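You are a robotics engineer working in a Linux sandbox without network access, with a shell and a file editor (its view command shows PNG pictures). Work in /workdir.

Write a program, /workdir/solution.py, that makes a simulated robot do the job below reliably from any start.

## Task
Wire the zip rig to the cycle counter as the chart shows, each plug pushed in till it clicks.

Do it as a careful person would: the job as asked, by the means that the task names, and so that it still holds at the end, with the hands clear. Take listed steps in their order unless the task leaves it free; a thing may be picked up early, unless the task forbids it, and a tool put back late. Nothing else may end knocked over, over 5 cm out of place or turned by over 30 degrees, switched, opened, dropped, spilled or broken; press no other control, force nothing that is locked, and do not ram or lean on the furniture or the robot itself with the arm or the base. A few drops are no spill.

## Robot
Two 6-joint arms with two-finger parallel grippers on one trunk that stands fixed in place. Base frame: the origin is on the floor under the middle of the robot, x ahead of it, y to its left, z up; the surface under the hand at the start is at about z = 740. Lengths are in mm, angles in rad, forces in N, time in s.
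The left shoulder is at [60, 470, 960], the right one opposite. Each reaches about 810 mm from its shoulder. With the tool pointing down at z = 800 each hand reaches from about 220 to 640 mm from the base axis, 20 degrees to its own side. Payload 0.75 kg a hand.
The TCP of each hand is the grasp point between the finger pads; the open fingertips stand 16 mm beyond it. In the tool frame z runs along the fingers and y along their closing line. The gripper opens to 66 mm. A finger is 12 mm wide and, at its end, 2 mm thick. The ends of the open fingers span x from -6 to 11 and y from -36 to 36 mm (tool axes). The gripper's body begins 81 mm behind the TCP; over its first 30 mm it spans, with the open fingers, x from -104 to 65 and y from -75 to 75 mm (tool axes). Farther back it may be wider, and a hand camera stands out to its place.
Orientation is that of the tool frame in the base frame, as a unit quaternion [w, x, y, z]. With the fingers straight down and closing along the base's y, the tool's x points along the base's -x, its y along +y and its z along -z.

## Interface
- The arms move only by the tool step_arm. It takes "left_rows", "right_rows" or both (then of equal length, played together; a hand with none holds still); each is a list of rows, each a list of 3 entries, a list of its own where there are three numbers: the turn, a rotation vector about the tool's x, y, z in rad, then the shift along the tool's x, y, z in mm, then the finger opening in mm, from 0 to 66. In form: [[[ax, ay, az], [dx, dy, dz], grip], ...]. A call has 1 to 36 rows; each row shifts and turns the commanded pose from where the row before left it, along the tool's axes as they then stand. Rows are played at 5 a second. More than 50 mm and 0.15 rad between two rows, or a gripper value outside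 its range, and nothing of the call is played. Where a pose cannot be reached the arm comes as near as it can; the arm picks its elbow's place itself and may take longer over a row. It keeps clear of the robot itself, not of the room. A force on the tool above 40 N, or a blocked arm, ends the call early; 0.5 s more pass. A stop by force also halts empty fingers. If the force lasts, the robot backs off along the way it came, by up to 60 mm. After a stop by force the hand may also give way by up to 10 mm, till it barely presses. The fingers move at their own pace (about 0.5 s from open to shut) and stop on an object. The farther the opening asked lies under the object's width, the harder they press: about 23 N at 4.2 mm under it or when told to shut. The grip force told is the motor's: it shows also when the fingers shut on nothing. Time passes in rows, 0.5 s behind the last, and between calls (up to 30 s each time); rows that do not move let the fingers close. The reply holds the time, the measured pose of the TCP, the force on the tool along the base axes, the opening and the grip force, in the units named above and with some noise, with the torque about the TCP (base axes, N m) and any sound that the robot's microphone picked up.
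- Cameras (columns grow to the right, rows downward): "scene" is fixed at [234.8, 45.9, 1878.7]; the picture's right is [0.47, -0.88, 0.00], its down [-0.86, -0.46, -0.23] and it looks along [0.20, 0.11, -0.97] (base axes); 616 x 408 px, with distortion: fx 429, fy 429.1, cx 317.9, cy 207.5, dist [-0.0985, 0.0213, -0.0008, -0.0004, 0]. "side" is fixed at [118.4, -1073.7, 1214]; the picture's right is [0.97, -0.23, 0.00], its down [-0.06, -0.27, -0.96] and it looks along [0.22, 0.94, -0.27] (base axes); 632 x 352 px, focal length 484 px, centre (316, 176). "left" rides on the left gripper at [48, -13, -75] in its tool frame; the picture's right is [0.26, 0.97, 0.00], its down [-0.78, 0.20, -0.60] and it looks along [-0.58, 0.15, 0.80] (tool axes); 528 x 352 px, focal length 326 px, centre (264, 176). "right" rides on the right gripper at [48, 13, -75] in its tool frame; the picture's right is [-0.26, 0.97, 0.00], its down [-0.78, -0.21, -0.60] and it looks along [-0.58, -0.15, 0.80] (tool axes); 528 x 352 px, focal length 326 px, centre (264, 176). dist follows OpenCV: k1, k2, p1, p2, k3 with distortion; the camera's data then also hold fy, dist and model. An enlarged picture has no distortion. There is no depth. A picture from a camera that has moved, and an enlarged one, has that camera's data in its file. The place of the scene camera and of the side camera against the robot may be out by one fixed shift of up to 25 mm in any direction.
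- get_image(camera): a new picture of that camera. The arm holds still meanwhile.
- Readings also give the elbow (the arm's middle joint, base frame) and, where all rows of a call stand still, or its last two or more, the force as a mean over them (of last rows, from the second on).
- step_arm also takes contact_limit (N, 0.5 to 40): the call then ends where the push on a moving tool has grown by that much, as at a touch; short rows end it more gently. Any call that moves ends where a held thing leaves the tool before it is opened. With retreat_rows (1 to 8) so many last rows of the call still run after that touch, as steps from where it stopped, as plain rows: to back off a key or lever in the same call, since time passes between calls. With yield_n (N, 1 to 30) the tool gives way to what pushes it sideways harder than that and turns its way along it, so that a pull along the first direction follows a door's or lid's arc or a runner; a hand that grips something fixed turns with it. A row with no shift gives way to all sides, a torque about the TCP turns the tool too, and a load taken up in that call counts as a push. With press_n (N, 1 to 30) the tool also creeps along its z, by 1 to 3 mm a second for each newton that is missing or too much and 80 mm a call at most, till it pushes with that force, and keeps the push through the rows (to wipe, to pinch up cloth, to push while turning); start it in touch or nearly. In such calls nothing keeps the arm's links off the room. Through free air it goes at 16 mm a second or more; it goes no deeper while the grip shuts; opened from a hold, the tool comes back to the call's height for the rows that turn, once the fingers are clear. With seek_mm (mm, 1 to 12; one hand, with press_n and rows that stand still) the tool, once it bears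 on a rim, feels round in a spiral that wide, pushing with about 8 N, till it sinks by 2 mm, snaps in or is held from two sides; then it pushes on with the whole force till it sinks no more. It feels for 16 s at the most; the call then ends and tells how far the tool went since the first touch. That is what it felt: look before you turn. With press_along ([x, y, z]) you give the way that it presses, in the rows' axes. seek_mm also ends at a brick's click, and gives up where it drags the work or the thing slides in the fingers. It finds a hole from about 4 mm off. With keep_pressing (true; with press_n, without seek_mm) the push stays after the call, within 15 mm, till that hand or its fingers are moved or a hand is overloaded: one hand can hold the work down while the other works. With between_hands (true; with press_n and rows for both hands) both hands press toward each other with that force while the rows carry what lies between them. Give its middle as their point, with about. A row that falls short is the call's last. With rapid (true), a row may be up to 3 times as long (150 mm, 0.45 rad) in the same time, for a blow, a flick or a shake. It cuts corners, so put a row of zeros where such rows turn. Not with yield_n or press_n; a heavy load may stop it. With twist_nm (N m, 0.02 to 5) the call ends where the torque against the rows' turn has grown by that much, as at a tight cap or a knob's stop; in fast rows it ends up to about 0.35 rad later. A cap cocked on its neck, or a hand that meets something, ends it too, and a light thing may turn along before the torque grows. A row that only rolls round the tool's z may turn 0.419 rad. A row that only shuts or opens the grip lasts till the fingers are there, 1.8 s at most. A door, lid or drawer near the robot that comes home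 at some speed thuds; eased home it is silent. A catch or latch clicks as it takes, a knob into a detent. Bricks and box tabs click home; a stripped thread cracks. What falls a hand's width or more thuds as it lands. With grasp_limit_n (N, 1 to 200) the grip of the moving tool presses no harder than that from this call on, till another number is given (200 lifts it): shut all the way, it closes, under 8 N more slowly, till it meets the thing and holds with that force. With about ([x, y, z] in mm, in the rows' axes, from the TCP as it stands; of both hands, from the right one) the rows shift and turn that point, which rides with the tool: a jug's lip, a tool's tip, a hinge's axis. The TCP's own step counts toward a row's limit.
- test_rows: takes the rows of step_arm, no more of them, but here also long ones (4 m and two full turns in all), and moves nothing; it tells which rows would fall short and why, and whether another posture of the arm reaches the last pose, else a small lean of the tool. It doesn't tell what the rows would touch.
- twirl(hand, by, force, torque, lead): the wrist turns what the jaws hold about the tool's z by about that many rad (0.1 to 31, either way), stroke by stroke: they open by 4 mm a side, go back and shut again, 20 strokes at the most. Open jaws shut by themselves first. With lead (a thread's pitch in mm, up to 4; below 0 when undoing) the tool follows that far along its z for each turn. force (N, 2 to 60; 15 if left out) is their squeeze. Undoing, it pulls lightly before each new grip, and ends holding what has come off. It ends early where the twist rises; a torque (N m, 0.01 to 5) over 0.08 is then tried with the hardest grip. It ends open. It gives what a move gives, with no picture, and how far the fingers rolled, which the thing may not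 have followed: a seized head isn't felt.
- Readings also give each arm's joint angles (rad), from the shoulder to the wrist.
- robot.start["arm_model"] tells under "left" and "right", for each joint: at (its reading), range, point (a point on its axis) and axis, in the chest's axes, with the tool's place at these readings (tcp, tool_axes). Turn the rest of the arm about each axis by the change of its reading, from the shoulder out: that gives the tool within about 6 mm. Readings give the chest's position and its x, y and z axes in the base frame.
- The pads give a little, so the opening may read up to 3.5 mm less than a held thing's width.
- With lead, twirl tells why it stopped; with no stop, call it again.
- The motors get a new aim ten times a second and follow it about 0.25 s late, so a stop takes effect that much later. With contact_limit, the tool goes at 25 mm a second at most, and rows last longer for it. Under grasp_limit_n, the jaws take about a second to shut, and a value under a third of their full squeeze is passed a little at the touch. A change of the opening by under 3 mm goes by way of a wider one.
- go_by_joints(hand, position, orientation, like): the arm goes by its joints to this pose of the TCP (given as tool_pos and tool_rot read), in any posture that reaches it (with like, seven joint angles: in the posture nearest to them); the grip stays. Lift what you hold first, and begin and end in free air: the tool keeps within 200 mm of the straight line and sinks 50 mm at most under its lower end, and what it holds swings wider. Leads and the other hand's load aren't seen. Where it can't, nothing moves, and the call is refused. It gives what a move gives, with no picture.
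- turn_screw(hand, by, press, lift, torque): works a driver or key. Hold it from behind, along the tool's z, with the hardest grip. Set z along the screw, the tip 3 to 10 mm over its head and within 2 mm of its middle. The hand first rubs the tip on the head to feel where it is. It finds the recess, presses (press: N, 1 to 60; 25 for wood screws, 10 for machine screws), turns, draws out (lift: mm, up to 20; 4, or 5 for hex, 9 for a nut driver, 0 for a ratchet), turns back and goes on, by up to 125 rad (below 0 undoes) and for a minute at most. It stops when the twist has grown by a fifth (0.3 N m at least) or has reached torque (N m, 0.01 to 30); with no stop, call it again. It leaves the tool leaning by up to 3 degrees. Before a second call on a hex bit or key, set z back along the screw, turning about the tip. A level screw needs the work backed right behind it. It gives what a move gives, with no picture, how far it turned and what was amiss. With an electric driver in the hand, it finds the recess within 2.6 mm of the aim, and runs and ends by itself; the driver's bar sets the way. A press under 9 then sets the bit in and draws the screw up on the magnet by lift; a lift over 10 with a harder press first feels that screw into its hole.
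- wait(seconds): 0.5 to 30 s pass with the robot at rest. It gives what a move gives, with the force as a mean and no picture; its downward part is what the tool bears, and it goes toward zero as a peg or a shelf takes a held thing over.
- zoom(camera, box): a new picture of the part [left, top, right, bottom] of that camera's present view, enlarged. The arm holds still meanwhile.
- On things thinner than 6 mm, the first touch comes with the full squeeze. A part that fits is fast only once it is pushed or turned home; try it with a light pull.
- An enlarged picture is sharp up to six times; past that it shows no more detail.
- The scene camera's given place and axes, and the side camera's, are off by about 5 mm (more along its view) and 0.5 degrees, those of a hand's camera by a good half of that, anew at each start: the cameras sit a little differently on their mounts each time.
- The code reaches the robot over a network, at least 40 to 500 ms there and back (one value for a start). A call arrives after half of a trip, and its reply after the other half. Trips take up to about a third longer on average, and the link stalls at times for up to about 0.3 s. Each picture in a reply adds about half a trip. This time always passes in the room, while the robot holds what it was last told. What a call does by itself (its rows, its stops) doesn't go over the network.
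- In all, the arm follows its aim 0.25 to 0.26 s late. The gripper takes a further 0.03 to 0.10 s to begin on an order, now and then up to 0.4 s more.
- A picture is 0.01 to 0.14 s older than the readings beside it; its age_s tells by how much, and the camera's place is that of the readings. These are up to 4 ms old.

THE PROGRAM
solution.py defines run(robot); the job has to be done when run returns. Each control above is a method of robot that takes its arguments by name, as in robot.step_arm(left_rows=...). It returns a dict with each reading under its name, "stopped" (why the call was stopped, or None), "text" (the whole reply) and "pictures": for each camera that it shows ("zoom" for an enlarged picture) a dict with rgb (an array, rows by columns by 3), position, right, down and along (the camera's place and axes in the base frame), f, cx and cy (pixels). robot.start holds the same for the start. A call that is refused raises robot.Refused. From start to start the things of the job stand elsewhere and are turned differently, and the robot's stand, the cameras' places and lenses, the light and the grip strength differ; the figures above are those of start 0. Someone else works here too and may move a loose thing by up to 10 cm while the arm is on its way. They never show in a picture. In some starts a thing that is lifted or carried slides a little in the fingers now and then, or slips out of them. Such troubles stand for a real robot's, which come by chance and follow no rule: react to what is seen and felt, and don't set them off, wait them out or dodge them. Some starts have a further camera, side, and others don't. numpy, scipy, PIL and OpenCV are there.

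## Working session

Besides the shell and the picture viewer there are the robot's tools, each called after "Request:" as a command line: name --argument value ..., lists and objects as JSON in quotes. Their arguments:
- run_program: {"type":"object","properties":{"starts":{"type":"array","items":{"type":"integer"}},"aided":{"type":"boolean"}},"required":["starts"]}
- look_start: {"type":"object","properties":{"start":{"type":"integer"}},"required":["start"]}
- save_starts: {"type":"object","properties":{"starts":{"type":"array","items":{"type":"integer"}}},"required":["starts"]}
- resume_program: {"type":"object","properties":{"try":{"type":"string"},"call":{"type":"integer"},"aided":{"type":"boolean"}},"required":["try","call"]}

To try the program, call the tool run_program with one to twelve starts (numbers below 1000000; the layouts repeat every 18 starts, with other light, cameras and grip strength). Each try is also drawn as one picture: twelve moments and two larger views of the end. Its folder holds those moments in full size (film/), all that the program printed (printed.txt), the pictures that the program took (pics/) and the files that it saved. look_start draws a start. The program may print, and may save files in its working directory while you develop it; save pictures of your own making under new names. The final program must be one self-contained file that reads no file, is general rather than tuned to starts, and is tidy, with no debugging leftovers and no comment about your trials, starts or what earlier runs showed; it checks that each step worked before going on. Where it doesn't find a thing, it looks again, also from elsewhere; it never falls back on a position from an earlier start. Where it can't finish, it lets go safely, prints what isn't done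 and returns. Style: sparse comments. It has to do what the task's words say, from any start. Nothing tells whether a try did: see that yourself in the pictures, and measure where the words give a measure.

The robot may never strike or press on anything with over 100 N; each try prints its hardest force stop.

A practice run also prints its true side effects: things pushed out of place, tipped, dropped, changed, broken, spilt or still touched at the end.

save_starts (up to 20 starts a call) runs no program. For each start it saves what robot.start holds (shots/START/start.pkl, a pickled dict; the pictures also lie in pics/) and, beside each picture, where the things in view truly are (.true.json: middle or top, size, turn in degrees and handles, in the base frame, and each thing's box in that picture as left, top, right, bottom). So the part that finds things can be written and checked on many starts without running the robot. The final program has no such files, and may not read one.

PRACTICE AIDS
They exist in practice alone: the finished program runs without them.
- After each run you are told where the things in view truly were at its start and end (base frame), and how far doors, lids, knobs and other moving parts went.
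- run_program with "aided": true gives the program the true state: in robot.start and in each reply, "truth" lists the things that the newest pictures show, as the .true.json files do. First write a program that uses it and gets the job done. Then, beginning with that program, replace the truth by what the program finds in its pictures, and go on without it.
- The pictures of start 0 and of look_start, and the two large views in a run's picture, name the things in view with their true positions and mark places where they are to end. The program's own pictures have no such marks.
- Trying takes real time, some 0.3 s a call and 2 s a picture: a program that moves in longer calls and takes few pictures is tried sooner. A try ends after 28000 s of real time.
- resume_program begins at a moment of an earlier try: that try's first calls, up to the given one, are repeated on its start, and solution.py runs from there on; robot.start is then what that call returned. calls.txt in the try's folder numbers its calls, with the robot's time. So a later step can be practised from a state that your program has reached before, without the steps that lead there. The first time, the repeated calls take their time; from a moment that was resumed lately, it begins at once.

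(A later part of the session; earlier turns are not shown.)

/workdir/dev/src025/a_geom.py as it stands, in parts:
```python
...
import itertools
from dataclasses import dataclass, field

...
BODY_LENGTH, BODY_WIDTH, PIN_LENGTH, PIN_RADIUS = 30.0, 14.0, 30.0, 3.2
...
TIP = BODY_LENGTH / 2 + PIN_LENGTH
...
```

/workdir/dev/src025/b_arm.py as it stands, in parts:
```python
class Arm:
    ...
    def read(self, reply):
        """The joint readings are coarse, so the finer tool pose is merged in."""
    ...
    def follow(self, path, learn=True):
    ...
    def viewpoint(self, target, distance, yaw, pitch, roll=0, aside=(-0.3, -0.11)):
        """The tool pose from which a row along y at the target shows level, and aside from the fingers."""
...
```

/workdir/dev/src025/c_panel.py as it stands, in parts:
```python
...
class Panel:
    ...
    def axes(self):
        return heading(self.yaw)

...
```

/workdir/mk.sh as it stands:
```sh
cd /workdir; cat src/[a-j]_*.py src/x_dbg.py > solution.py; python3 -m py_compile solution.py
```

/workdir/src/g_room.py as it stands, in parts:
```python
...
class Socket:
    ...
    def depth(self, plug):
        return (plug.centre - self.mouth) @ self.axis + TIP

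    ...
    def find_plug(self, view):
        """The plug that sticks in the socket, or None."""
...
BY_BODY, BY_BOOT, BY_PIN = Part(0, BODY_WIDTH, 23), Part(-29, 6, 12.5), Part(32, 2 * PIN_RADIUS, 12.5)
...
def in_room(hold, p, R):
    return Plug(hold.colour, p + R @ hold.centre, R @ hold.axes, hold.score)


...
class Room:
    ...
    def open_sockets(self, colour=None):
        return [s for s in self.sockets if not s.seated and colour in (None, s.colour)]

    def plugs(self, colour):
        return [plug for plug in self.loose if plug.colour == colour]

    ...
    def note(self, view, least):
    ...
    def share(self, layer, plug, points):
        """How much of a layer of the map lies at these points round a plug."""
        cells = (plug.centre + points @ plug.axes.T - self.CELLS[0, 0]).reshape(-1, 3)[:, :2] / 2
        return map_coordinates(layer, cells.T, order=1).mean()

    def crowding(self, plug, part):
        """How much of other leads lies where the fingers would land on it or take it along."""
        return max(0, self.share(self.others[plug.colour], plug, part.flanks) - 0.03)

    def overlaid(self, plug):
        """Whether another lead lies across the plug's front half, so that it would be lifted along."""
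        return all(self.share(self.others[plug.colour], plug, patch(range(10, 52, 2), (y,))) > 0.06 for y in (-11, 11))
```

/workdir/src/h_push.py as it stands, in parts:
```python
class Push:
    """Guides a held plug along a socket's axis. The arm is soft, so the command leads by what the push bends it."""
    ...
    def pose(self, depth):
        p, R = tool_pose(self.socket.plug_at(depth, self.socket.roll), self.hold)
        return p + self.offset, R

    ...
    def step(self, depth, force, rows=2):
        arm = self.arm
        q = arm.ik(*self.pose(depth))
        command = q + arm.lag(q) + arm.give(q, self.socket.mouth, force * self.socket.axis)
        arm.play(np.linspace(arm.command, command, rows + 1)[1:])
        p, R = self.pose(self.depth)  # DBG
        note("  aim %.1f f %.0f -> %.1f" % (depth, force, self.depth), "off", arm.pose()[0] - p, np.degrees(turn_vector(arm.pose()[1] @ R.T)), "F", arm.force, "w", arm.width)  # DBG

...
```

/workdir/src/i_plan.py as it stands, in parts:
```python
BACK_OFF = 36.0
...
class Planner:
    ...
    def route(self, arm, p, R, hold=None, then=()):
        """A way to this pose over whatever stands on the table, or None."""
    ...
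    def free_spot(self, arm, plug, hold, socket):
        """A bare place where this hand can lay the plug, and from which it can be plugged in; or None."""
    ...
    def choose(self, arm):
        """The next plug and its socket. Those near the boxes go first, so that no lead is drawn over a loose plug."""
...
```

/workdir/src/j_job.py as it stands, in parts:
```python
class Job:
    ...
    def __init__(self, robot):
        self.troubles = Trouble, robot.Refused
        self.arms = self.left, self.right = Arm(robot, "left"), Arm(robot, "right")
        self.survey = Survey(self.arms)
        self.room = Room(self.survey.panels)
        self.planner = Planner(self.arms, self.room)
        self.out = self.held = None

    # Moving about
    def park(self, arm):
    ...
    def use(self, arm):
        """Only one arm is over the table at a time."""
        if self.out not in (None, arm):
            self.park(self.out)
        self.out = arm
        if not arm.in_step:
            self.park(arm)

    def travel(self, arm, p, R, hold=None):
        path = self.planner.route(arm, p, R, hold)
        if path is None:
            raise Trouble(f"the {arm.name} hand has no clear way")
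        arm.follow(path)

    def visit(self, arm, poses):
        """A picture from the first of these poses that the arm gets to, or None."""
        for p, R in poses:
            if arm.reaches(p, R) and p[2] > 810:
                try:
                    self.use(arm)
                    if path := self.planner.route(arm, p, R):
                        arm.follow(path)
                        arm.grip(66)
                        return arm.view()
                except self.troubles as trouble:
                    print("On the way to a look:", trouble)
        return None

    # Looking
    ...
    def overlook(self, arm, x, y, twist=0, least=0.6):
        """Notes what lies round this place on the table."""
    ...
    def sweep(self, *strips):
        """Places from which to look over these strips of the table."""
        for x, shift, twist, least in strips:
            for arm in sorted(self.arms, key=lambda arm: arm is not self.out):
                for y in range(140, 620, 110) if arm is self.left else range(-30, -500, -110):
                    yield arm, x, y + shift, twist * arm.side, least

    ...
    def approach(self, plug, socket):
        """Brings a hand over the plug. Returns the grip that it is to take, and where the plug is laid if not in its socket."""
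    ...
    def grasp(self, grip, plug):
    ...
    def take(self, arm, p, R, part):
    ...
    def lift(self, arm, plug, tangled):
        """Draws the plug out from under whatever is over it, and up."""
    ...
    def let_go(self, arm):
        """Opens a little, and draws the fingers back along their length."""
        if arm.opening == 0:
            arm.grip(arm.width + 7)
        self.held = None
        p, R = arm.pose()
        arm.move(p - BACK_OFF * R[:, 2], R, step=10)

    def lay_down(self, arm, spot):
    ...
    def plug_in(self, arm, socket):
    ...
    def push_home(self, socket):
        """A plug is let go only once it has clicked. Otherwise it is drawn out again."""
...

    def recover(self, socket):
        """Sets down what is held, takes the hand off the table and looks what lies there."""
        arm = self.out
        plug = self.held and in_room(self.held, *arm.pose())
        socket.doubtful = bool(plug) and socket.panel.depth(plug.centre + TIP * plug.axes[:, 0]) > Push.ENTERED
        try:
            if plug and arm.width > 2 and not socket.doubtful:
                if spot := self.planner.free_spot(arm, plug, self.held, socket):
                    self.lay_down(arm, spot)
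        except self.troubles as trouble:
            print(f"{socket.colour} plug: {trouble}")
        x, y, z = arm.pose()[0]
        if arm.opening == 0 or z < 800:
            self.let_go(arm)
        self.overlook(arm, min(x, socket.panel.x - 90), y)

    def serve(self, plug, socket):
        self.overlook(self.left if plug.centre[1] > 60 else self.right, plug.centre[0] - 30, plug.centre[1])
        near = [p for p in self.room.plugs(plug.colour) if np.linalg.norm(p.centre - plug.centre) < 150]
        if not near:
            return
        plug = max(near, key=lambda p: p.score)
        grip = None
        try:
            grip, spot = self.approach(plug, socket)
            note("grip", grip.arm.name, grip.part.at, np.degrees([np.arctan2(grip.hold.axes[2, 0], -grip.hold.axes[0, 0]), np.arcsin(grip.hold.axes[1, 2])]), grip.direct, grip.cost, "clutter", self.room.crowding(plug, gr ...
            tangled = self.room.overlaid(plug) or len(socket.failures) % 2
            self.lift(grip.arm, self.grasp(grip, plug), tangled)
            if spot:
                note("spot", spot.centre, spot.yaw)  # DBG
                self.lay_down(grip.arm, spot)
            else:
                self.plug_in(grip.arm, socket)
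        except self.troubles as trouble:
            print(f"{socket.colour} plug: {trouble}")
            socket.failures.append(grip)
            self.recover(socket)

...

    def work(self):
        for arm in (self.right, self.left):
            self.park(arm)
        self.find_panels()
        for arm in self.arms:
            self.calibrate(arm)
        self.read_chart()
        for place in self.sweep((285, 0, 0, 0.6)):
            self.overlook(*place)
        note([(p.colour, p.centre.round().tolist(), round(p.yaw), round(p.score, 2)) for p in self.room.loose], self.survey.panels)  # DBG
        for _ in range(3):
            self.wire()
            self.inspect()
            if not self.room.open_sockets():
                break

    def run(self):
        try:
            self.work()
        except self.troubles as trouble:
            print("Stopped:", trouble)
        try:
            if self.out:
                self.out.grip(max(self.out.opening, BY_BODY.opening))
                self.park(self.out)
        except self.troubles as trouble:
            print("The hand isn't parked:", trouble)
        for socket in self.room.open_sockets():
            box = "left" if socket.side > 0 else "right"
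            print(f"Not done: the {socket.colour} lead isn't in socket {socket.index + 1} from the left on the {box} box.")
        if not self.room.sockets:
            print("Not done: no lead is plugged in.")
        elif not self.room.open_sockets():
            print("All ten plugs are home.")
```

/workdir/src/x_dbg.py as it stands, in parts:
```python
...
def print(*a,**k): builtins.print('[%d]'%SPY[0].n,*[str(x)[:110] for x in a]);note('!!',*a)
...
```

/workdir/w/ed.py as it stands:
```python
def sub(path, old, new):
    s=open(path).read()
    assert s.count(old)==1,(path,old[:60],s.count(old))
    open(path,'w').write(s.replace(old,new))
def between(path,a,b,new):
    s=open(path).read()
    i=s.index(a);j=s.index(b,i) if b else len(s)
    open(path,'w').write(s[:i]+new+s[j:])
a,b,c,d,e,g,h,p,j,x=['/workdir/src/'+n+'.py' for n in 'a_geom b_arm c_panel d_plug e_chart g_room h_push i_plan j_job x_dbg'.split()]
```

View /workdir/w/m.png

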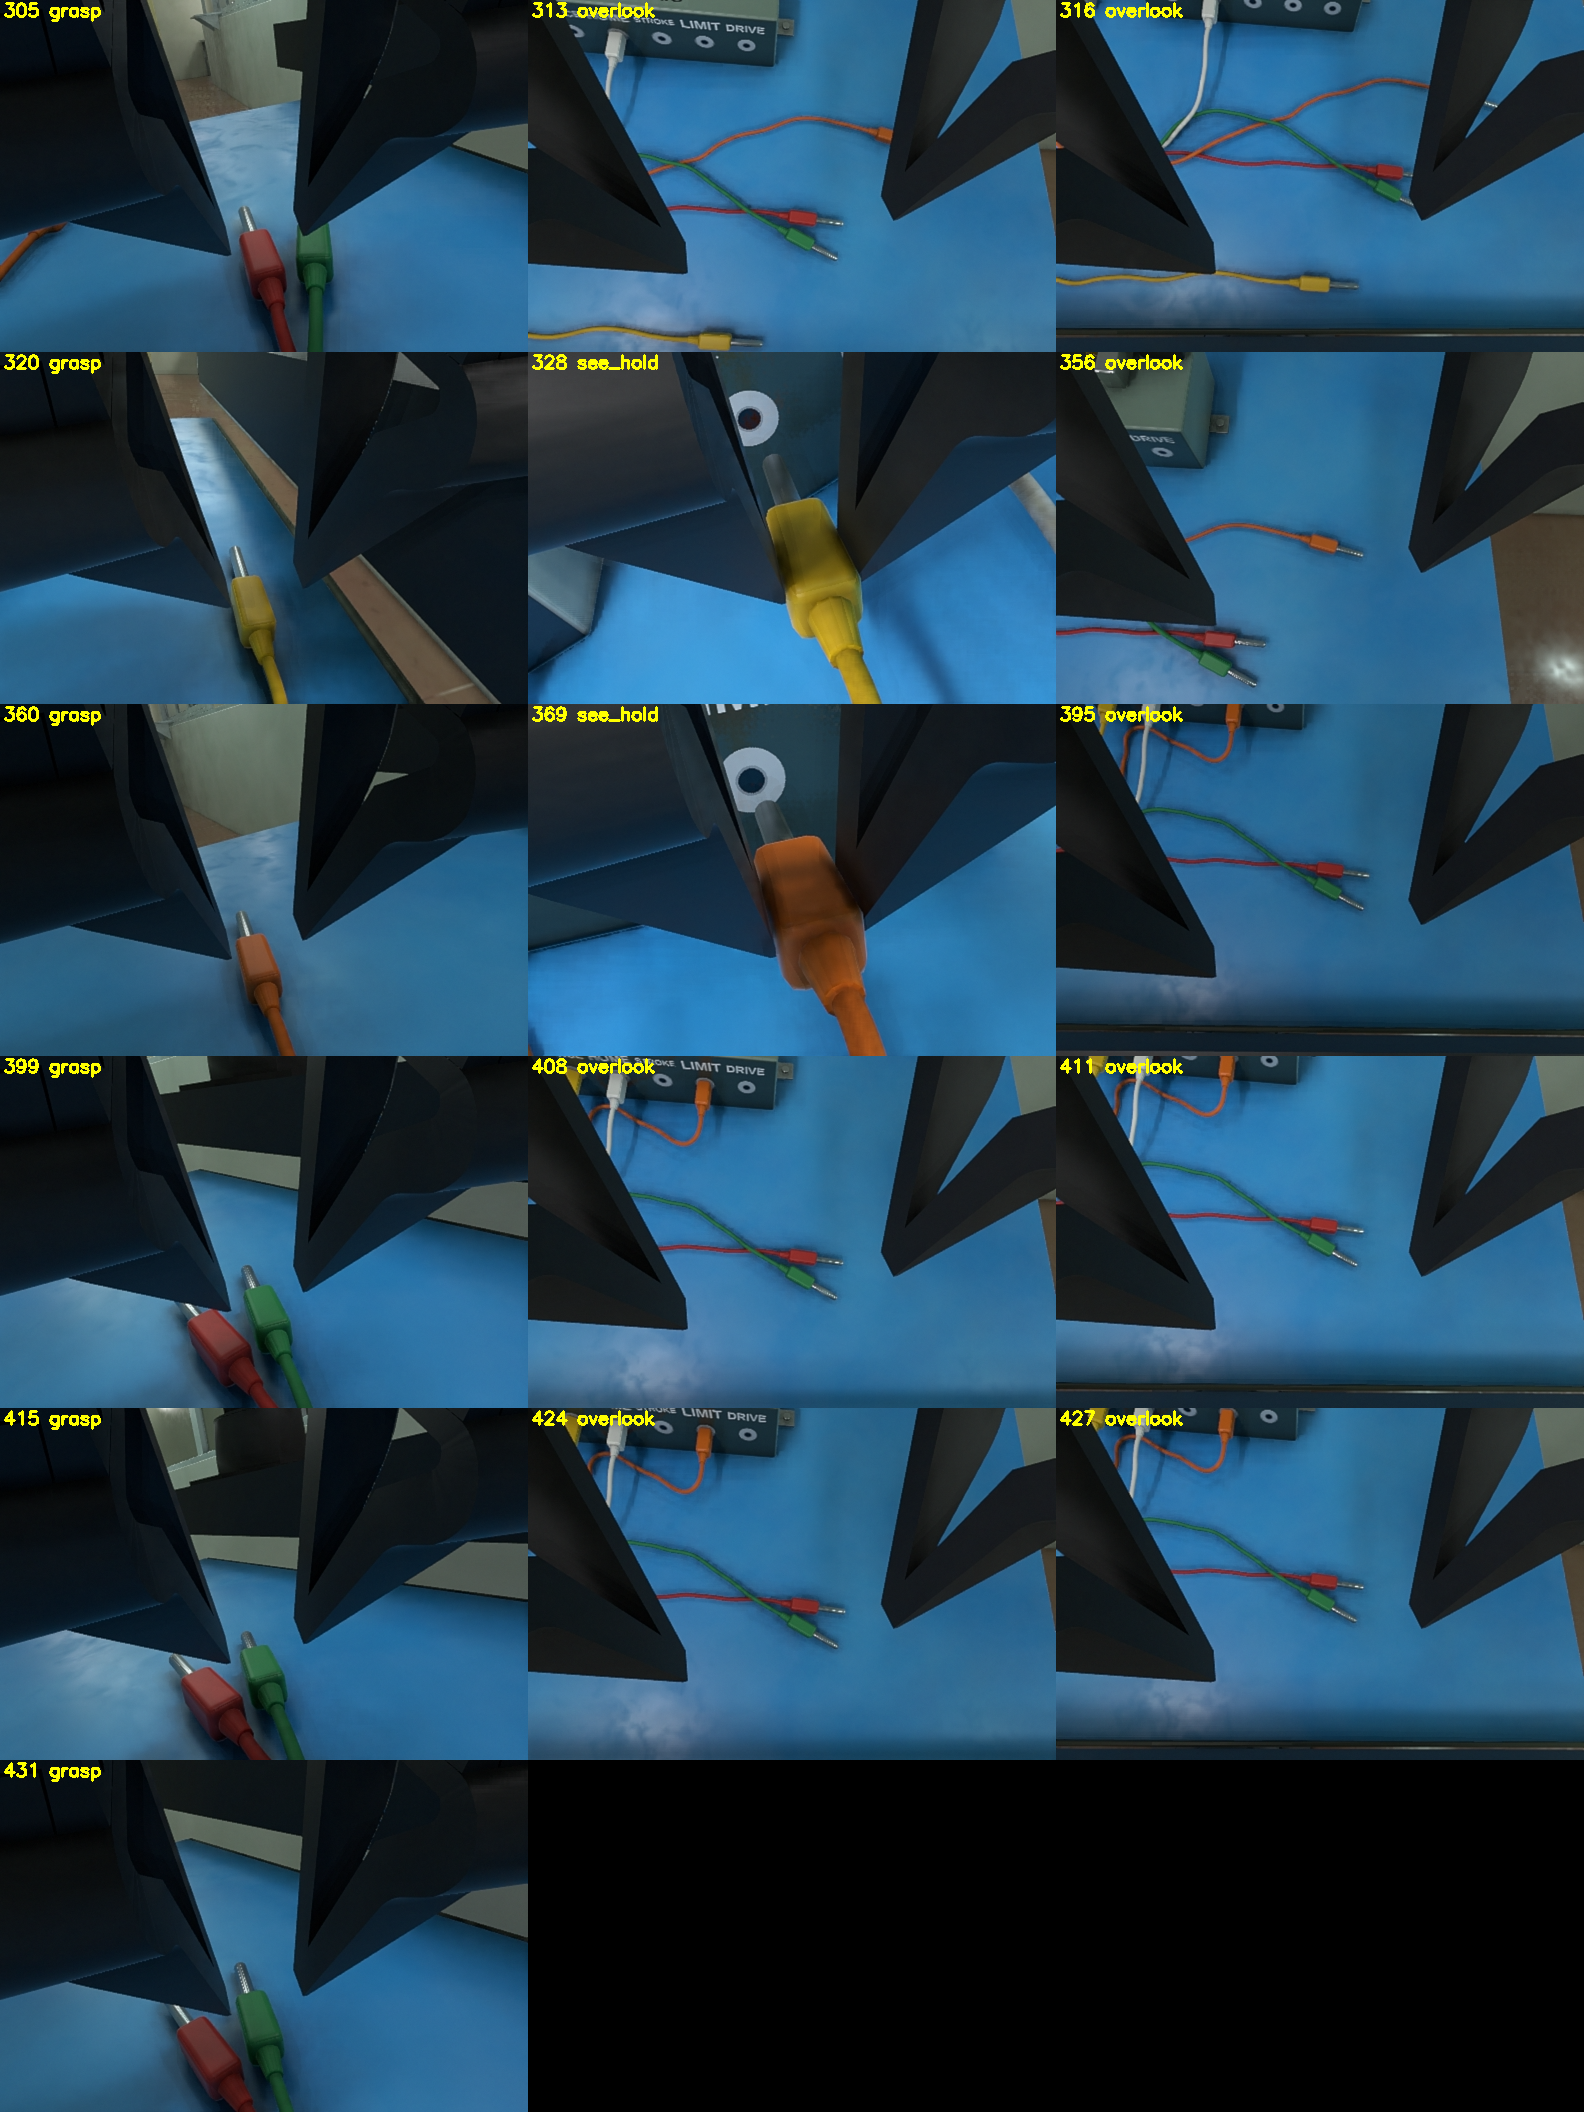

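```bash
cd /workdir && python3 - <<'EOF'
exec(open('/workdir/w/ed.py').read())
between(g,"    def crowding","    def overlaid",'''    def crowding(self, plug, part):
        """How much of other leads lies where the fingers would land on it or take it along."""
        flanks = plug.centre + part.flanks @ plug.axes.T
        plug_beside = any((abs((flanks - other.centre) @ other.axes) < [18, 10, 20]).all(axis=2).any()
                          for other in self.loose if other.colour != plug.colour)
        return max(0, self.share(self.others[plug.colour], plug, part.flanks) - 0.03) + 0.08 * plug_beside

''')
between(j,"    def serve","    def work",'''    def serve(self, socket, plug):
        self.overlook(self.left if plug.centre[1] > 60 else self.right, plug.centre[0] - 30, plug.centre[1])
        near = [p for p in self.room.plugs(plug.colour) if np.linalg.norm(p.centre - plug.centre) < 150]
        if not near:
            return
        plug = max(near, key=lambda p: p.score)
        self.grip, spot = self.approach(plug, socket)
        grip = self.grip  # DBG
        note("grip", grip.arm.name, grip.part.at, np.degrees([np.arctan2(grip.hold.axes[2, 0], -grip.hold.axes[0, 0]), np.arcsin(grip.hold.axes[1, 2])]), grip.direct, grip.cost, "clutter", self.room.crowding(plug, grip.part), self.room.overlaid(plug))  # DBG
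        arm, tangled = self.grip.arm, self.room.overlaid(plug) or len(socket.failures) % 2
        self.lift(arm, self.grasp(self.grip, plug), tangled)
        if spot:
            note("spot", spot.centre, spot.yaw)  # DBG
            self.lay_down(arm, spot)
        else:
            self.plug_in(arm, socket)

    def revisit(self, socket):
        """Looks closely at a socket. A plug that sticks in it but isn't home is taken and pushed again."""
        push, arm = socket.push, socket.push.arm
        p, R = push.pose(PIN_LENGTH - 5)
        note("revisit", socket.index, socket.colour)  # DBG
        self.use(arm)
        arm.grip(BY_BODY.opening)
        self.travel(arm, p - BACK_OFF * R[:, 2], R)
        plug = socket.find_plug(arm.view())
        socket.seated = bool(plug) and socket.depth(plug) > (26 if socket.seated else 28)
        if plug and not socket.seated:
            self.take(arm, *push.pose(socket.depth(plug)), BY_BODY)
            self.held = push.hold
            if not self.push_home(socket):
                self.plug_in(arm, socket)

    def attempt(self, step, socket, *more):
        self.grip, socket.doubtful = None, False
        try:
            step(socket, *more)
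        except self.troubles as trouble:
            print(f"{socket.colour} plug: {trouble}")
            socket.failures.append(self.grip)
            self.recover(socket)

    # The job

    def wire(self):
        search = self.sweep(*self.SEARCH)
        while self.room.open_sockets():
            if pair := self.planner.choose(self.out):
                plug, socket = pair
                socket.tries += 1
                note("==", socket.index, socket.colour, plug.centre, round(plug.yaw), socket.mouth)  # DBG
                self.attempt(self.serve, socket, plug)
                for _ in range(2):
                    if socket.doubtful:
                        self.attempt(self.revisit, socket)
                if socket.seated:
                    search = self.sweep(*self.SEARCH)
                elif socket.tries in (4, 7):
                    for place in self.sweep((350, 0, 15, 0.6)):
                        self.overlook(*place)
            elif place := next(search, None):
                self.overlook(*place)
            else:
                break

    def inspect(self):
        """Looks over both boxes, and closely at any socket that doesn't show as it should."""
        for arm, panel in zip(self.arms, self.room.panels):
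            view = self.visit(arm, [arm.viewpoint(panel.middle - 20 * X, distance, -inward * arm.side, 50)
                                    for inward in (0, 20, 35) for distance in (260, 300)])
            for socket in self.room.sockets:
                if view and socket.panel is panel and socket.push:
                    plug = socket.find_plug(view)
                    if not (socket.seated and plug and socket.depth(plug) > 26.5):
                        self.attempt(self.revisit, socket)

''')
between(j,"    def recover","    def serve",'''    def recover(self, socket):
        """Sets down what is held, takes the hand off the table and looks what lies there."""
        arm = self.out
        plug = self.held and in_room(self.held, *arm.pose())
        socket.doubtful = bool(plug) and socket.panel.depth(plug.centre + TIP * plug.axes[:, 0]) > Push.ENTERED
        with self.going_on("Laying it down"):
            if plug and arm.width > 2 and not socket.doubtful:
                if spot := self.planner.free_spot(arm, plug, self.held, socket):
                    self.lay_down(arm, spot)
        x, y, z = arm.pose()[0]
        with self.going_on("Letting go"):
            if arm.opening == 0 or z < 800:
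                self.let_go(arm)
        self.overlook(arm, min(x, socket.panel.x - 90), y)

''')
sub(j,'''        self.out = self.held = None
''','''        self.out = self.grip = self.held = None

    @contextmanager
    def going_on(self, during):
        try:
            yield
        except self.troubles as trouble:
            print(f"{during}: {trouble}")
''')
sub(j,'''                try:
                    self.use(arm)
                    if path := self.planner.route(arm, p, R):
                        arm.follow(path)
                        arm.grip(66)
                        return arm.view()
                except self.troubles as trouble:
                    print("On the way to a look:", trouble)
''','''                with self.going_on("On the way to a look"):
                    self.use(arm)
                    if path := self.planner.route(arm, p, R):
                        arm.follow(path)
                        arm.grip(66)
                        return arm.view()
''')
between(j,"    def run(self)","        for socket in self.room.open_sockets():\n            box",'''    def run(self):
        with self.going_on("Stopped"):
            self.work()
        with self.going_on("Parking"):
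            if self.out:
                self.out.grip(max(self.out.opening, BY_BODY.opening))
                self.park(self.out)
''')
sub(a,"from dataclasses import","from contextlib import contextmanager\nfrom dataclasses import")
EOF
sh mk.sh && echo ok; awk -F'[][]' '($2>=795 && $2<=816)' runs/026_start17/log.txt | grep -v ">> stops so far: [0-9], the hardest at 40 N$" | cut -c1-170
```

```text
ok
[795] grip left 32 [15.  0.] False 11.0 clutter 0 True
[797] pre 0.48 [261.2 159.9 746.8] [ 0.8 -6.7 -0.2] 1.78
[799] gap 11.12
[800] down [ 1.   2.2 -0.4] [ 1.  -2.   3.2]
[801] width 3.7
[801] slide
[803] spot [285.   46.7 747. ] -40.0
[807]   >> stops so far: 4, the hardest at 40 N | stopped in row 7 (left hand): the arm was blocked; the commanded pose is now the measured one
[807] !! white plug: stopped in row 7 (left hand): the arm was blocked; the commanded pose is now the measured one
[809]   >> stops so far: 5, the hardest at 40 N | stopped in row 9 (left hand): the arm was blocked; the commanded pose is now the measured one
[809] !! white plug: stopped in row 9 (left hand): the arm was blocked; the commanded pose is now the measured one
[813]   >> stops so far: 5, the hardest at 40 N | stopped in row 4 (left hand): the held thing left the tool; the commanded pose is now the measured one
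[813] !! On the way to a look: stopped in row 4 (left hand): the held thing left the tool; the commanded pose is now the measured one
```

Request:
run_program --starts '[107,100,102,118,125,111,113,116,103,109,122,132]' --aided true

```text
start 107: the program ran to its end; ended at 6 s after 1 calls; force stops 0; side effects: none; picture: runs/029_start107/film.png
truly, at the start (base frame, mm): red lead middle [329.0, 188.0, 743.0]; red plug middle [334.0, 521.0, 747.0], turned -1.0 degrees; red plug middle [325.0, -144.0, 747.0], turned -178.0 degrees; yellow lead middle [219.0, 162.0, 743.0]; yellow plug middle [233.0, 494.0, 747.0], turned -2.0 degrees; yellow plug middle [206.0, -171.0, 747.0], turned 178.0 degrees; green lead middle [369.0, 56.0, 743.0]; green plug middle [404.0, 379.0, 747.0], turned 4.0 degrees; green plug middle [337.0, -269.0, 747.0], turned -177.0 degrees; white lead middle [380.0, 267.0, 744.0]; white plug middle [388.0, 600.0, 747.0], turned -2.0 degrees; white plug middle [381.0, -66.0, 747.0], turned 179.0 degrees; orange lead middle [486.0, 139.0, 743.0]; orange plug middle [496.0, 472.0, 747.0], turned -2.0 degrees; orange plug middle [477.0, -194.0, 747.0], turned 178.0 degrees
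truly, at the end (base frame, mm): red lead middle [329.0, 188.0, 743.0]; red plug middle [334.0, 521.0, 747.0], turned -1.0 degrees; red plug middle [325.0, -144.0, 747.0], turned -178.0 degrees; yellow lead middle [219.0, 162.0, 743.0]; yellow plug middle [233.0, 494.0, 747.0], turned -2.0 degrees; yellow plug middle [206.0, -171.0, 747.0], turned 178.0 degrees; green lead middle [369.0, 56.0, 743.0]; green plug middle [404.0, 379.0, 747.0], turned 4.0 degrees; green plug middle [337.0, -269.0, 747.0], turned -177.0 degrees; white lead middle [380.0, 267.0, 744.0]; white plug middle [388.0, 600.0, 747.0], turned -2.0 degrees; white plug middle [381.0, -66.0, 747.0], turned 179.0 degrees; orange lead middle [486.0, 139.0, 743.0]; orange plug middle [496.0, 472.0, 747.0], turned -2.0 degrees; orange plug middle [477.0, -194.0, 747.0], turned 178.0 degrees
[1] Stopped: stopped in row 23 (right hand): the arm was blocked; the commanded pose is now the measured one
[1] Not done: no lead is plugged in.
[1] seated [] cpu 0.41280867

start 100: the program ran to its end; ended at 733 s after 567 calls; force stops 1, the hardest at 40 N; side effects: none; picture: runs/029_start100/film.png
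truly, at the start (base frame, mm): red lead middle [347.0, 175.0, 743.0]; red plug middle [351.0, 508.0, 747.0], turned -1.0 degrees; red plug middle [341.0, -158.0, 747.0], turned 179.0 degrees; yellow lead middle [237.0, 220.0, 743.0]; yellow plug middle [255.0, 552.0, 747.0], turned -3.0 degrees; yellow plug middle [220.0, -113.0, 747.0], turned 177.0 degrees; green lead middle [332.0, 20.0, 749.0]; green plug middle [288.0, 332.0, 749.0], turned 32.0 degrees; green plug middle [276.0, -295.0, 747.0], turned 152.0 degrees; white lead middle [310.0, 166.0, 744.0]; white plug middle [312.0, 497.0, 747.0], turned 0.0 degrees; white plug middle [281.0, -161.0, 747.0], turned 161.0 degrees; orange lead middle [432.0, 132.0, 743.0]; orange plug middle [428.0, 465.0, 747.0], turned 1.0 degrees; orange plug middle [436.0, -201.0, 747.0], turned -179.0 degrees
truly, at the end (base frame, mm): red lead middle [373.0, 187.0, 755.0]; red plug middle [517.0, 375.0, 780.0], turned -90.0 degrees; red plug middle [517.0, -25.0, 780.0], turned -90.0 degrees; yellow lead middle [354.0, 231.0, 758.0]; yellow plug middle [517.0, 330.0, 780.0], turned -91.0 degrees; yellow plug middle [517.0, 65.0, 780.0], turned -90.0 degrees; green lead middle [415.0, 83.0, 757.0]; green plug middle [517.0, 285.0, 780.0], turned -90.0 degrees; green plug middle [516.0, -115.0, 780.0], turned -90.0 degrees; white lead middle [361.0, 174.0, 757.0]; white plug middle [517.0, 240.0, 780.0], turned -90.0 degrees; white plug middle [517.0, 20.0, 780.0], turned -90.0 degrees; orange lead middle [378.0, 124.0, 756.0]; orange plug middle [517.0, 195.0, 780.0], turned -90.0 degrees; orange plug middle [517.0, -70.0, 780.0], turned -90.0 degrees
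[302] yellow plug: stopped in row 2 (right hand): the force on the tool passed its limit at 40 N (the readings are f
[567] All ten plugs are home.
[567] seated [True, True, True, True, True, True, True, True, True, True] cpu 22.060475194

start 102: the program ran to its end; ended at 1476 s after 1379 calls; force stops 0; side effects: none; picture: runs/029_start102/film.png
truly, at the start (base frame, mm): red lead middle [395.0, -57.0, 744.0]; red plug middle [336.0, 262.0, 747.0], turned -3.0 degrees; red plug middle [461.0, -375.0, 747.0], turned -178.0 degrees; yellow lead middle [285.0, 171.0, 743.0]; yellow plug middle [317.0, 503.0, 747.0], turned -5.0 degrees; yellow plug middle [255.0, -160.0, 747.0], turned 175.0 degrees; green lead middle [441.0, 1.0, 746.0]; green plug middle [303.0, 296.0, 751.0], turned 36.0 degrees; green plug middle [511.0, -323.0, 747.0], turned -169.0 degrees; white lead middle [401.0, 137.0, 743.0]; white plug middle [397.0, 470.0, 747.0], turned 3.0 degrees; white plug middle [376.0, -194.0, 747.0], turned 171.0 degrees; orange lead middle [434.0, 53.0, 743.0]; orange plug middle [447.0, 385.0, 747.0], turned -3.0 degrees; orange plug middle [410.0, -278.0, 747.0], turned 169.0 degrees
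truly, at the end (base frame, mm): red lead middle [414.0, 122.0, 755.0]; red plug middle [517.0, 325.0, 780.0], turned -90.0 degrees; red plug middle [517.0, -75.0, 780.0], turned -90.0 degrees; yellow lead middle [349.0, 148.0, 757.0]; yellow plug middle [516.0, 280.0, 780.0], turned -90.0 degrees; yellow plug middle [517.0, 15.0, 780.0], turned -91.0 degrees; green lead middle [390.0, 69.0, 755.0]; green plug middle [299.0, 286.0, 750.0], turned -46.0 degrees; green plug middle [516.0, -165.0, 780.0], turned -90.0 degrees; white lead middle [365.0, 101.0, 757.0]; white plug middle [517.0, 190.0, 780.0], turned -90.0 degrees; white plug middle [516.0, -30.0, 780.0], turned -90.0 degrees; orange lead middle [389.0, 39.0, 756.0]; orange plug middle [516.0, 145.0, 780.0], turned -90.0 degrees; orange plug middle [516.0, -120.0, 780.0], turned -90.0 degrees
[268] white plug: it isn't where it was seen
[280] white plug: it isn't where it was seen
[500] green plug: the fingers didn't close on it alone
[513] green plug: it isn't where it was seen
[528] green plug: the fingers didn't close on it alone
[1379] Not done: the green lead isn't in socket 3 from the left on the left box.
[1379] seated [True, True, False, True, True, True, True, True, True, True] cpu 57.416812155

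start 118: the program ran to its end; ended at 882 s after 612 calls; force stops 0; side effects: none; picture: runs/029_start118/film.png
truly, at the start (base frame, mm): red lead middle [347.0, 175.0, 743.0]; red plug middle [351.0, 508.0, 747.0], turned -1.0 degrees; red plug middle [341.0, -158.0, 747.0], turned 179.0 degrees; yellow lead middle [237.0, 220.0, 743.0]; yellow plug middle [255.0, 552.0, 747.0], turned -3.0 degrees; yellow plug middle [220.0, -113.0, 747.0], turned 177.0 degrees; green lead middle [332.0, 20.0, 749.0]; green plug middle [288.0, 332.0, 749.0], turned 32.0 degrees; green plug middle [276.0, -295.0, 747.0], turned 152.0 degrees; white lead middle [310.0, 166.0, 744.0]; white plug middle [312.0, 497.0, 747.0], turned 0.0 degrees; white plug middle [281.0, -161.0, 747.0], turned 161.0 degrees; orange lead middle [432.0, 132.0, 743.0]; orange plug middle [428.0, 465.0, 747.0], turned 1.0 degrees; orange plug middle [436.0, -201.0, 747.0], turned -179.0 degrees
truly, at the end (base frame, mm): red lead middle [371.0, 175.0, 753.0]; red plug middle [517.0, 375.0, 780.0], turned -90.0 degrees; red plug middle [517.0, -25.0, 780.0], turned -90.0 degrees; yellow lead middle [349.0, 207.0, 757.0]; yellow plug middle [517.0, 330.0, 780.0], turned -91.0 degrees; yellow plug middle [517.0, 65.0, 780.0], turned -90.0 degrees; green lead middle [390.0, 78.0, 760.0]; green plug middle [517.0, 285.0, 780.0], turned -90.0 degrees; green plug middle [517.0, -115.0, 780.0], turned -90.0 degrees; white lead middle [371.0, 190.0, 757.0]; white plug middle [517.0, 240.0, 780.0], turned -90.0 degrees; white plug middle [517.0, 20.0, 780.0], turned -90.0 degrees; orange lead middle [367.0, 97.0, 754.0]; orange plug middle [516.0, 195.0, 780.0], turned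 -90.0 degrees; orange plug middle [517.0, -70.0, 780.0], turned -90.0 degrees
[408] yellow plug: stopped in row 2 (right hand): the arm was blocked; the commanded pose is now the measured one
[439] yellow plug: stopped in row 2 (right hand): the arm was blocked; the commanded pose is now the measured one
[612] All ten plugs are home.
[612] seated [True, True, True, True, True, True, True, True, True, True] cpu 22.625593238

start 125: the program ran to its end; ended at 916 s after 582 calls; force stops 0; side effects: none; picture: runs/029_start125/film.png
truly, at the start (base frame, mm): red lead middle [329.0, 188.0, 743.0]; red plug middle [334.0, 521.0, 747.0], turned -1.0 degrees; red plug middle [325.0, -144.0, 747.0], turned -178.0 degrees; yellow lead middle [219.0, 162.0, 743.0]; yellow plug middle [233.0, 494.0, 747.0], turned -2.0 degrees; yellow plug middle [206.0, -171.0, 747.0], turned 178.0 degrees; green lead middle [369.0, 56.0, 743.0]; green plug middle [404.0, 379.0, 747.0], turned 4.0 degrees; green plug middle [337.0, -269.0, 747.0], turned -177.0 degrees; white lead middle [380.0, 267.0, 744.0]; white plug middle [388.0, 600.0, 747.0], turned -2.0 degrees; white plug middle [381.0, -66.0, 747.0], turned 179.0 degrees; orange lead middle [486.0, 139.0, 743.0]; orange plug middle [496.0, 472.0, 747.0], turned -2.0 degrees; orange plug middle [477.0, -194.0, 747.0], turned 178.0 degrees
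truly, at the end (base frame, mm): red lead middle [373.0, 203.0, 758.0]; red plug middle [516.0, 425.0, 780.0], turned -90.0 degrees; red plug middle [517.0, 25.0, 780.0], turned -90.0 degrees; yellow lead middle [349.0, 249.0, 758.0]; yellow plug middle [517.0, 380.0, 780.0], turned -90.0 degrees; yellow plug middle [517.0, 115.0, 780.0], turned -91.0 degrees; green lead middle [375.0, 151.0, 754.0]; green plug middle [517.0, 335.0, 780.0], turned -90.0 degrees; green plug middle [517.0, -65.0, 780.0], turned -90.0 degrees; white lead middle [371.0, 195.0, 757.0]; white plug middle [517.0, 290.0, 780.0], turned -90.0 degrees; white plug middle [517.0, 70.0, 780.0], turned -90.0 degrees; orange lead middle [358.0, 151.0, 757.0]; orange plug middle [517.0, 245.0, 780.0], turned -90.0 degrees; orange plug middle [516.0, -20.0, 780.0], turned -90.0 degrees
[582] All ten plugs are home.
[582] seated [True, True, True, True, True, True, True, True, True, True] cpu 23.788575573

start 111: the program ran to its end; ended at 768 s after 570 calls; force stops 1, the hardest at 40 N; side effects: none; picture: runs/029_start111/film.png
truly, at the start (base frame, mm): red lead middle [341.0, 213.0, 743.0]; red plug middle [345.0, 546.0, 747.0], turned -1.0 degrees; red plug middle [336.0, -120.0, 747.0], turned 179.0 degrees; yellow lead middle [244.0, 58.0, 743.0]; yellow plug middle [277.0, 390.0, 747.0], turned -7.0 degrees; yellow plug middle [215.0, -274.0, 747.0], turned 173.0 degrees; green lead middle [361.0, 100.0, 743.0]; green plug middle [389.0, 431.0, 747.0], turned -5.0 degrees; green plug middle [333.0, -232.0, 747.0], turned 175.0 degrees; white lead middle [239.0, 189.0, 743.0]; white plug middle [266.0, 521.0, 747.0], turned -5.0 degrees; white plug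 middle [211.0, -143.0, 747.0], turned 176.0 degrees; orange lead middle [499.0, 77.0, 743.0]; orange plug middle [458.0, 408.0, 747.0], turned 7.0 degrees; orange plug middle [541.0, -253.0, 747.0], turned -173.0 degrees
truly, at the end (base frame, mm): red lead middle [371.0, 219.0, 755.0]; red plug middle [517.0, 425.0, 780.0], turned -90.0 degrees; red plug middle [516.0, 25.0, 780.0], turned -90.0 degrees; yellow lead middle [357.0, 208.0, 759.0]; yellow plug middle [517.0, 380.0, 780.0], turned -90.0 degrees; yellow plug middle [516.0, 115.0, 780.0], turned -90.0 degrees; green lead middle [378.0, 138.0, 754.0]; green plug middle [517.0, 335.0, 780.0], turned -90.0 degrees; green plug middle [517.0, -65.0, 780.0], turned -90.0 degrees; white lead middle [346.0, 186.0, 757.0]; white plug middle [517.0, 290.0, 780.0], turned -90.0 degrees; white plug middle [517.0, 70.0, 780.0], turned -90.0 degrees; orange lead middle [362.0, 155.0, 756.0]; orange plug middle [517.0, 245.0, 780.0], turned -90.0 degrees; orange plug middle [517.0, -20.0, 780.0], turned -90.0 degrees
[316] yellow plug: stopped in row 2 (right hand): the arm was blocked; the commanded pose is now the measured one
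[324] yellow plug: stopped in row 2 (right hand): the arm was blocked; the commanded pose is now the measured one
[327] yellow plug: stopped in row 2 (right hand): the force on the tool passed its limit at 40 N (the readings are f
[570] All ten plugs are home.
[570] seated [True, True, True, True, True, True, True, True, True, True] cpu 23.619122137

start 113: the program ran to its end; ended at 1045 s after 720 calls; force stops 3, the hardest at 40 N; side effects: none; picture: runs/029_start113/film.png
truly, at the start (base frame, mm): red lead middle [338.0, 122.0, 743.0]; red plug middle [325.0, 455.0, 747.0], turned 2.0 degrees; red plug middle [352.0, -210.0, 747.0], turned -178.0 degrees; yellow lead middle [221.0, 46.0, 743.0]; yellow plug middle [242.0, 378.0, 747.0], turned -3.0 degrees; yellow plug middle [201.0, -286.0, 747.0], turned 176.0 degrees; green lead middle [371.0, 119.0, 745.0]; green plug middle [371.0, 448.0, 747.0], turned 1.0 degrees; green plug middle [423.0, -204.0, 747.0], turned -172.0 degrees; white lead middle [397.0, -40.0, 743.0]; white plug middle [462.0, 286.0, 747.0], turned -12.0 degrees; white plug middle [339.0, -368.0, 747.0], turned 170.0 degrees; orange lead middle [468.0, 44.0, 743.0]; orange plug middle [439.0, 376.0, 747.0], turned 5.0 degrees; orange plug middle [497.0, -288.0, 747.0], turned -175.0 degrees
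truly, at the end (base frame, mm): red lead middle [370.0, 121.0, 757.0]; red plug middle [517.0, 325.0, 780.0], turned -90.0 degrees; red plug middle [516.0, -75.0, 780.0], turned -90.0 degrees; yellow lead middle [351.0, 139.0, 757.0]; yellow plug middle [517.0, 280.0, 780.0], turned -90.0 degrees; yellow plug middle [517.0, 15.0, 780.0], turned -90.0 degrees; green lead middle [379.0, 20.0, 753.0]; green plug middle [517.0, 235.0, 780.0], turned -90.0 degrees; green plug middle [517.0, -165.0, 780.0], turned -90.0 degrees; white lead middle [397.0, 47.0, 754.0]; white plug middle [517.0, 190.0, 780.0], turned -91.0 degrees; white plug middle [517.0, -30.0, 780.0], turned -90.0 degrees; orange lead middle [438.0, 39.0, 755.0]; orange plug middle [517.0, 145.0, 780.0], turned -90.0 degrees; orange plug middle [516.0, -120.0, 780.0], turned -90.0 degrees
[176] orange plug: stopped in row 2 (left hand): the force on the tool passed its limit at 40 N (the readings are fr
[279] white plug: stopped in row 2 (right hand): the force on the tool passed its limit at 40 N (the readings are fr
[550] red plug: stopped in row 2 (left hand): the force on the tool passed its limit at 40 N (the readings are from 
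[656] yellow plug: it doesn't click in
[720] All ten plugs are home.
[720] seated [True, True, True, True, True, True, True, True, True, True] cpu 26.088597202

start 116: the program ran to its end; ended at 768 s after 569 calls; force stops 0; side effects: none; picture: runs/029_start116/film.png
truly, at the start (base frame, mm): red lead middle [408.0, 0.0, 743.0]; red plug middle [345.0, 322.0, 747.0], turned 7.0 degrees; red plug middle [473.0, -321.0, 747.0], turned -179.0 degrees; yellow lead middle [264.0, -17.0, 743.0]; yellow plug middle [227.0, 314.0, 747.0], turned 7.0 degrees; yellow plug middle [303.0, -348.0, 747.0], turned -173.0 degrees; green lead middle [502.0, 34.0, 743.0]; green plug middle [488.0, 366.0, 747.0], turned 2.0 degrees; green plug middle [515.0, -299.0, 747.0], turned -178.0 degrees; white lead middle [290.0, 146.0, 743.0]; white plug middle [279.0, 479.0, 747.0], turned 2.0 degrees; white plug middle [301.0, -187.0, 747.0], turned -178.0 degrees; orange lead middle [403.0, 114.0, 744.0]; orange plug middle [380.0, 445.0, 747.0], turned 5.0 degrees; orange plug middle [442.0, -215.0, 747.0], turned -167.0 degrees
truly, at the end (base frame, mm): red lead middle [375.0, 106.0, 755.0]; red plug middle [516.0, 325.0, 780.0], turned -90.0 degrees; red plug middle [517.0, -75.0, 780.0], turned -90.0 degrees; yellow lead middle [349.0, 148.0, 757.0]; yellow plug middle [517.0, 280.0, 780.0], turned -90.0 degrees; yellow plug middle [517.0, 15.0, 780.0], turned -90.0 degrees; green lead middle [373.0, 50.0, 756.0]; green plug middle [517.0, 235.0, 780.0], turned -90.0 degrees; green plug middle [517.0, -165.0, 780.0], turned -90.0 degrees; white lead middle [345.0, 83.0, 757.0]; white plug middle [517.0, 190.0, 780.0], turned -90.0 degrees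; white plug middle [517.0, -30.0, 780.0], turned -90.0 degrees; orange lead middle [354.0, 17.0, 756.0]; orange plug middle [517.0, 145.0, 780.0], turned -90.0 degrees; orange plug middle [517.0, -120.0, 780.0], turned -90.0 degrees
[569] All ten plugs are home.
[569] seated [True, True, True, True, True, True, True, True, True, True] cpu 23.251502868

start 103: the program ran to its end; ended at 711 s after 533 calls; force stops 0; side effects: none; picture: runs/029_start103/film.png
truly, at the start (base frame, mm): red lead middle [314.0, -93.0, 743.0]; red plug middle [331.0, 239.0, 747.0], turned -3.0 degrees; red plug middle [297.0, -426.0, 747.0], turned 177.0 degrees; yellow lead middle [210.0, -99.0, 743.0]; yellow plug middle [206.0, 234.0, 747.0], turned 2.0 degrees; yellow plug middle [213.0, -432.0, 747.0], turned -180.0 degrees; green lead middle [361.0, 44.0, 743.0]; green plug middle [362.0, 377.0, 747.0], turned 0.0 degrees; green plug middle [359.0, -289.0, 747.0], turned 180.0 degrees; white lead middle [226.0, -3.0, 743.0]; white plug middle [210.0, 329.0, 747.0], turned 10.0 degrees; white plug middle [236.0, -336.0, 747.0], turned -178.0 degrees; orange lead middle [457.0, 87.0, 743.0]; orange plug middle [470.0, 420.0, 747.0], turned -2.0 degrees; orange plug middle [446.0, -246.0, 747.0], turned 178.0 degrees
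truly, at the end (base frame, mm): red lead middle [375.0, 53.0, 756.0]; red plug middle [516.0, 275.0, 780.0], turned -90.0 degrees; red plug middle [516.0, -125.0, 780.0], turned -90.0 degrees; yellow lead middle [352.0, 67.0, 759.0]; yellow plug middle [517.0, 230.0, 780.0], turned -90.0 degrees; yellow plug middle [516.0, -35.0, 780.0], turned -90.0 degrees; green lead middle [377.0, 0.0, 755.0]; green plug middle [517.0, 185.0, 780.0], turned -90.0 degrees; green plug middle [517.0, -215.0, 780.0], turned -90.0 degrees; white lead middle [347.0, 46.0, 756.0]; white plug middle [517.0, 140.0, 780.0], turned -90.0 degrees; white plug middle [517.0, -80.0, 780.0], turned -90.0 degrees; orange lead middle [353.0, -10.0, 755.0]; orange plug middle [517.0, 95.0, 780.0], turned -90.0 degrees; orange plug middle [516.0, -170.0, 780.0], turned -90.0 degrees
[533] All ten plugs are home.
[533] seated [True, True, True, True, True, True, True, True, True, True] cpu 21.273789007

start 109: the program ran to its end; ended at 726 s after 524 calls; force stops 0; side effects: none; picture: runs/029_start109/film.png
truly, at the start (base frame, mm): red lead middle [341.0, 56.0, 743.0]; red plug middle [354.0, 389.0, 747.0], turned -8.0 degrees; red plug middle [325.0, -276.0, 747.0], turned 177.0 degrees; yellow lead middle [212.0, -29.0, 743.0]; yellow plug middle [198.0, 303.0, 747.0], turned 3.0 degrees; yellow plug middle [227.0, -362.0, 747.0], turned -177.0 degrees; green lead middle [446.0, 42.0, 743.0]; green plug middle [492.0, 372.0, 747.0], turned -8.0 degrees; green plug middle [400.0, -288.0, 747.0], turned 172.0 degrees; white lead middle [318.0, 119.0, 744.0]; white plug middle [393.0, 438.0, 747.0], turned -6.0 degrees; white plug middle [268.0, -207.0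, 747.0], turned 169.0 degrees; orange lead middle [379.0, -49.0, 743.0]; orange plug middle [409.0, 283.0, 747.0], turned -5.0 degrees; orange plug middle [350.0, -380.0, 747.0], turned 175.0 degrees
truly, at the end (base frame, mm): red lead middle [372.0, 62.0, 755.0]; red plug middle [517.0, 275.0, 780.0], turned -90.0 degrees; red plug middle [517.0, -125.0, 780.0], turned -90.0 degrees; yellow lead middle [349.0, 88.0, 759.0]; yellow plug middle [517.0, 230.0, 780.0], turned -90.0 degrees; yellow plug middle [517.0, -35.0, 780.0], turned -90.0 degrees; green lead middle [376.0, 2.0, 754.0]; green plug middle [517.0, 185.0, 780.0], turned -90.0 degrees; green plug middle [517.0, -215.0, 780.0], turned -90.0 degrees; white lead middle [350.0, 52.0, 756.0]; white plug middle [517.0, 140.0, 780.0], turned -90.0 degrees; white plug middle [517.0, -80.0, 780.0], turned -90.0 degrees; orange lead middle [353.0, -13.0, 756.0]; orange plug middle [517.0, 95.0, 780.0], turned -90.0 degrees; orange plug middle [516.0, -170.0, 780.0], turned -90.0 degrees
[524] All ten plugs are home.
[524] seated [True, True, True, True, True, True, True, True, True, True] cpu 20.930756156

start 122: the program ran to its end; ended at 723 s after 546 calls; force stops 1, the hardest at 40 N; side effects: none; picture: runs/029_start122/film.png
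truly, at the start (base frame, mm): red lead middle [280.0, 23.0, 745.0]; red plug middle [299.0, 345.0, 747.0], turned -17.0 degrees; red plug middle [301.0, -303.0, 747.0], turned 175.0 degrees; yellow lead middle [247.0, 98.0, 743.0]; yellow plug middle [256.0, 431.0, 747.0], turned -2.0 degrees; yellow plug middle [239.0, -235.0, 747.0], turned 178.0 degrees; green lead middle [436.0, 232.0, 743.0]; green plug middle [420.0, 563.0, 747.0], turned 5.0 degrees; green plug middle [464.0, -99.0, 747.0], turned -176.0 degrees; white lead middle [314.0, 141.0, 743.0]; white plug middle [321.0, 472.0, 747.0], turned -1.0 degrees; white plug middle [258.0, -183.0, 747.0], turned 164.0 degrees; orange lead middle [442.0, 58.0, 744.0]; orange plug middle [458.0, 390.0, 747.0], turned -2.0 degrees; orange plug middle [431.0, -275.0, 747.0], turned 178.0 degrees
truly, at the end (base frame, mm): red lead middle [369.0, 175.0, 759.0]; red plug middle [517.0, 375.0, 780.0], turned -91.0 degrees; red plug middle [517.0, -25.0, 780.0], turned -90.0 degrees; yellow lead middle [351.0, 206.0, 755.0]; yellow plug middle [517.0, 330.0, 780.0], turned -90.0 degrees; yellow plug middle [515.0, 65.0, 780.0], turned -90.0 degrees; green lead middle [371.0, 87.0, 755.0]; green plug middle [517.0, 285.0, 780.0], turned -90.0 degrees; green plug middle [517.0, -115.0, 780.0], turned -90.0 degrees; white lead middle [346.0, 127.0, 757.0]; white plug middle [517.0, 240.0, 780.0], turned -90.0 degrees; white plug middle [516.0, 20.0, 780.0], turned -90.0 degrees; orange lead middle [351.0, 67.0, 755.0]; orange plug middle [516.0, 195.0, 780.0], turned -90.0 degrees; orange plug middle [517.0, -70.0, 780.0], turned -90.0 degrees
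[177] white plug: stopped in row 2 (left hand): the force on the tool passed its limit at 40 N (the readings are fro
[402] yellow plug: stopped in row 2 (right hand): the arm was blocked; the commanded pose is now the measured one
[546] All ten plugs are home.
[546] seated [True, True, True, True, True, True, True, True, True, True] cpu 21.948452787

start 132: the program ran to its end; ended at 747 s after 514 calls; force stops 0; side effects: none; picture: runs/029_start132/film.png
truly, at the start (base frame, mm): red lead middle [387.0, 199.0, 744.0]; red plug middle [374.0, 530.0, 747.0], turned 2.0 degrees; red plug middle [397.0, -133.0, 747.0], turned -174.0 degrees; yellow lead middle [330.0, 87.0, 743.0]; yellow plug middle [318.0, 420.0, 747.0], turned 2.0 degrees; yellow plug middle [344.0, -245.0, 747.0], turned -177.0 degrees; green lead middle [523.0, 126.0, 743.0]; green plug middle [518.0, 459.0, 747.0], turned 1.0 degrees; green plug middle [528.0, -207.0, 747.0], turned -179.0 degrees; white lead middle [345.0, 205.0, 743.0]; white plug middle [343.0, 538.0, 747.0], turned 0.0 degrees; white plug middle [366.0, -127.0, 747.0], turned -172.0 degrees; orange lead middle [398.0, 89.0, 743.0]; orange plug middle [364.0, 416.0, 747.0], turned -4.0 degrees; orange plug middle [420.0, -238.0, 747.0], turned 173.0 degrees
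truly, at the end (base frame, mm): red lead middle [421.0, 219.0, 755.0]; red plug middle [567.0, 425.0, 780.0], turned -90.0 degrees; red plug middle [567.0, 25.0, 780.0], turned -90.0 degrees; yellow lead middle [399.0, 250.0, 757.0]; yellow plug middle [567.0, 380.0, 780.0], turned -90.0 degrees; yellow plug middle [566.0, 115.0, 780.0], turned -90.0 degrees; green lead middle [423.0, 142.0, 755.0]; green plug middle [566.0, 335.0, 780.0], turned -90.0 degrees; green plug middle [567.0, -65.0, 780.0], turned -90.0 degrees; white lead middle [395.0, 182.0, 756.0]; white plug middle [567.0, 290.0, 780.0], turned -90.0 degrees; white plug middle [566.0, 70.0, 780.0], turned -89.0 degrees; orange lead middle [403.0, 121.0, 756.0]; orange plug middle [567.0, 245.0, 780.0], turned -90.0 degrees; orange plug middle [567.0, -20.0, 780.0], turned -90.0 degrees
[514] All ten plugs are home.
[514] seated [True, True, True, True, True, True, True, True, True, True] cpu 21.053127543
```

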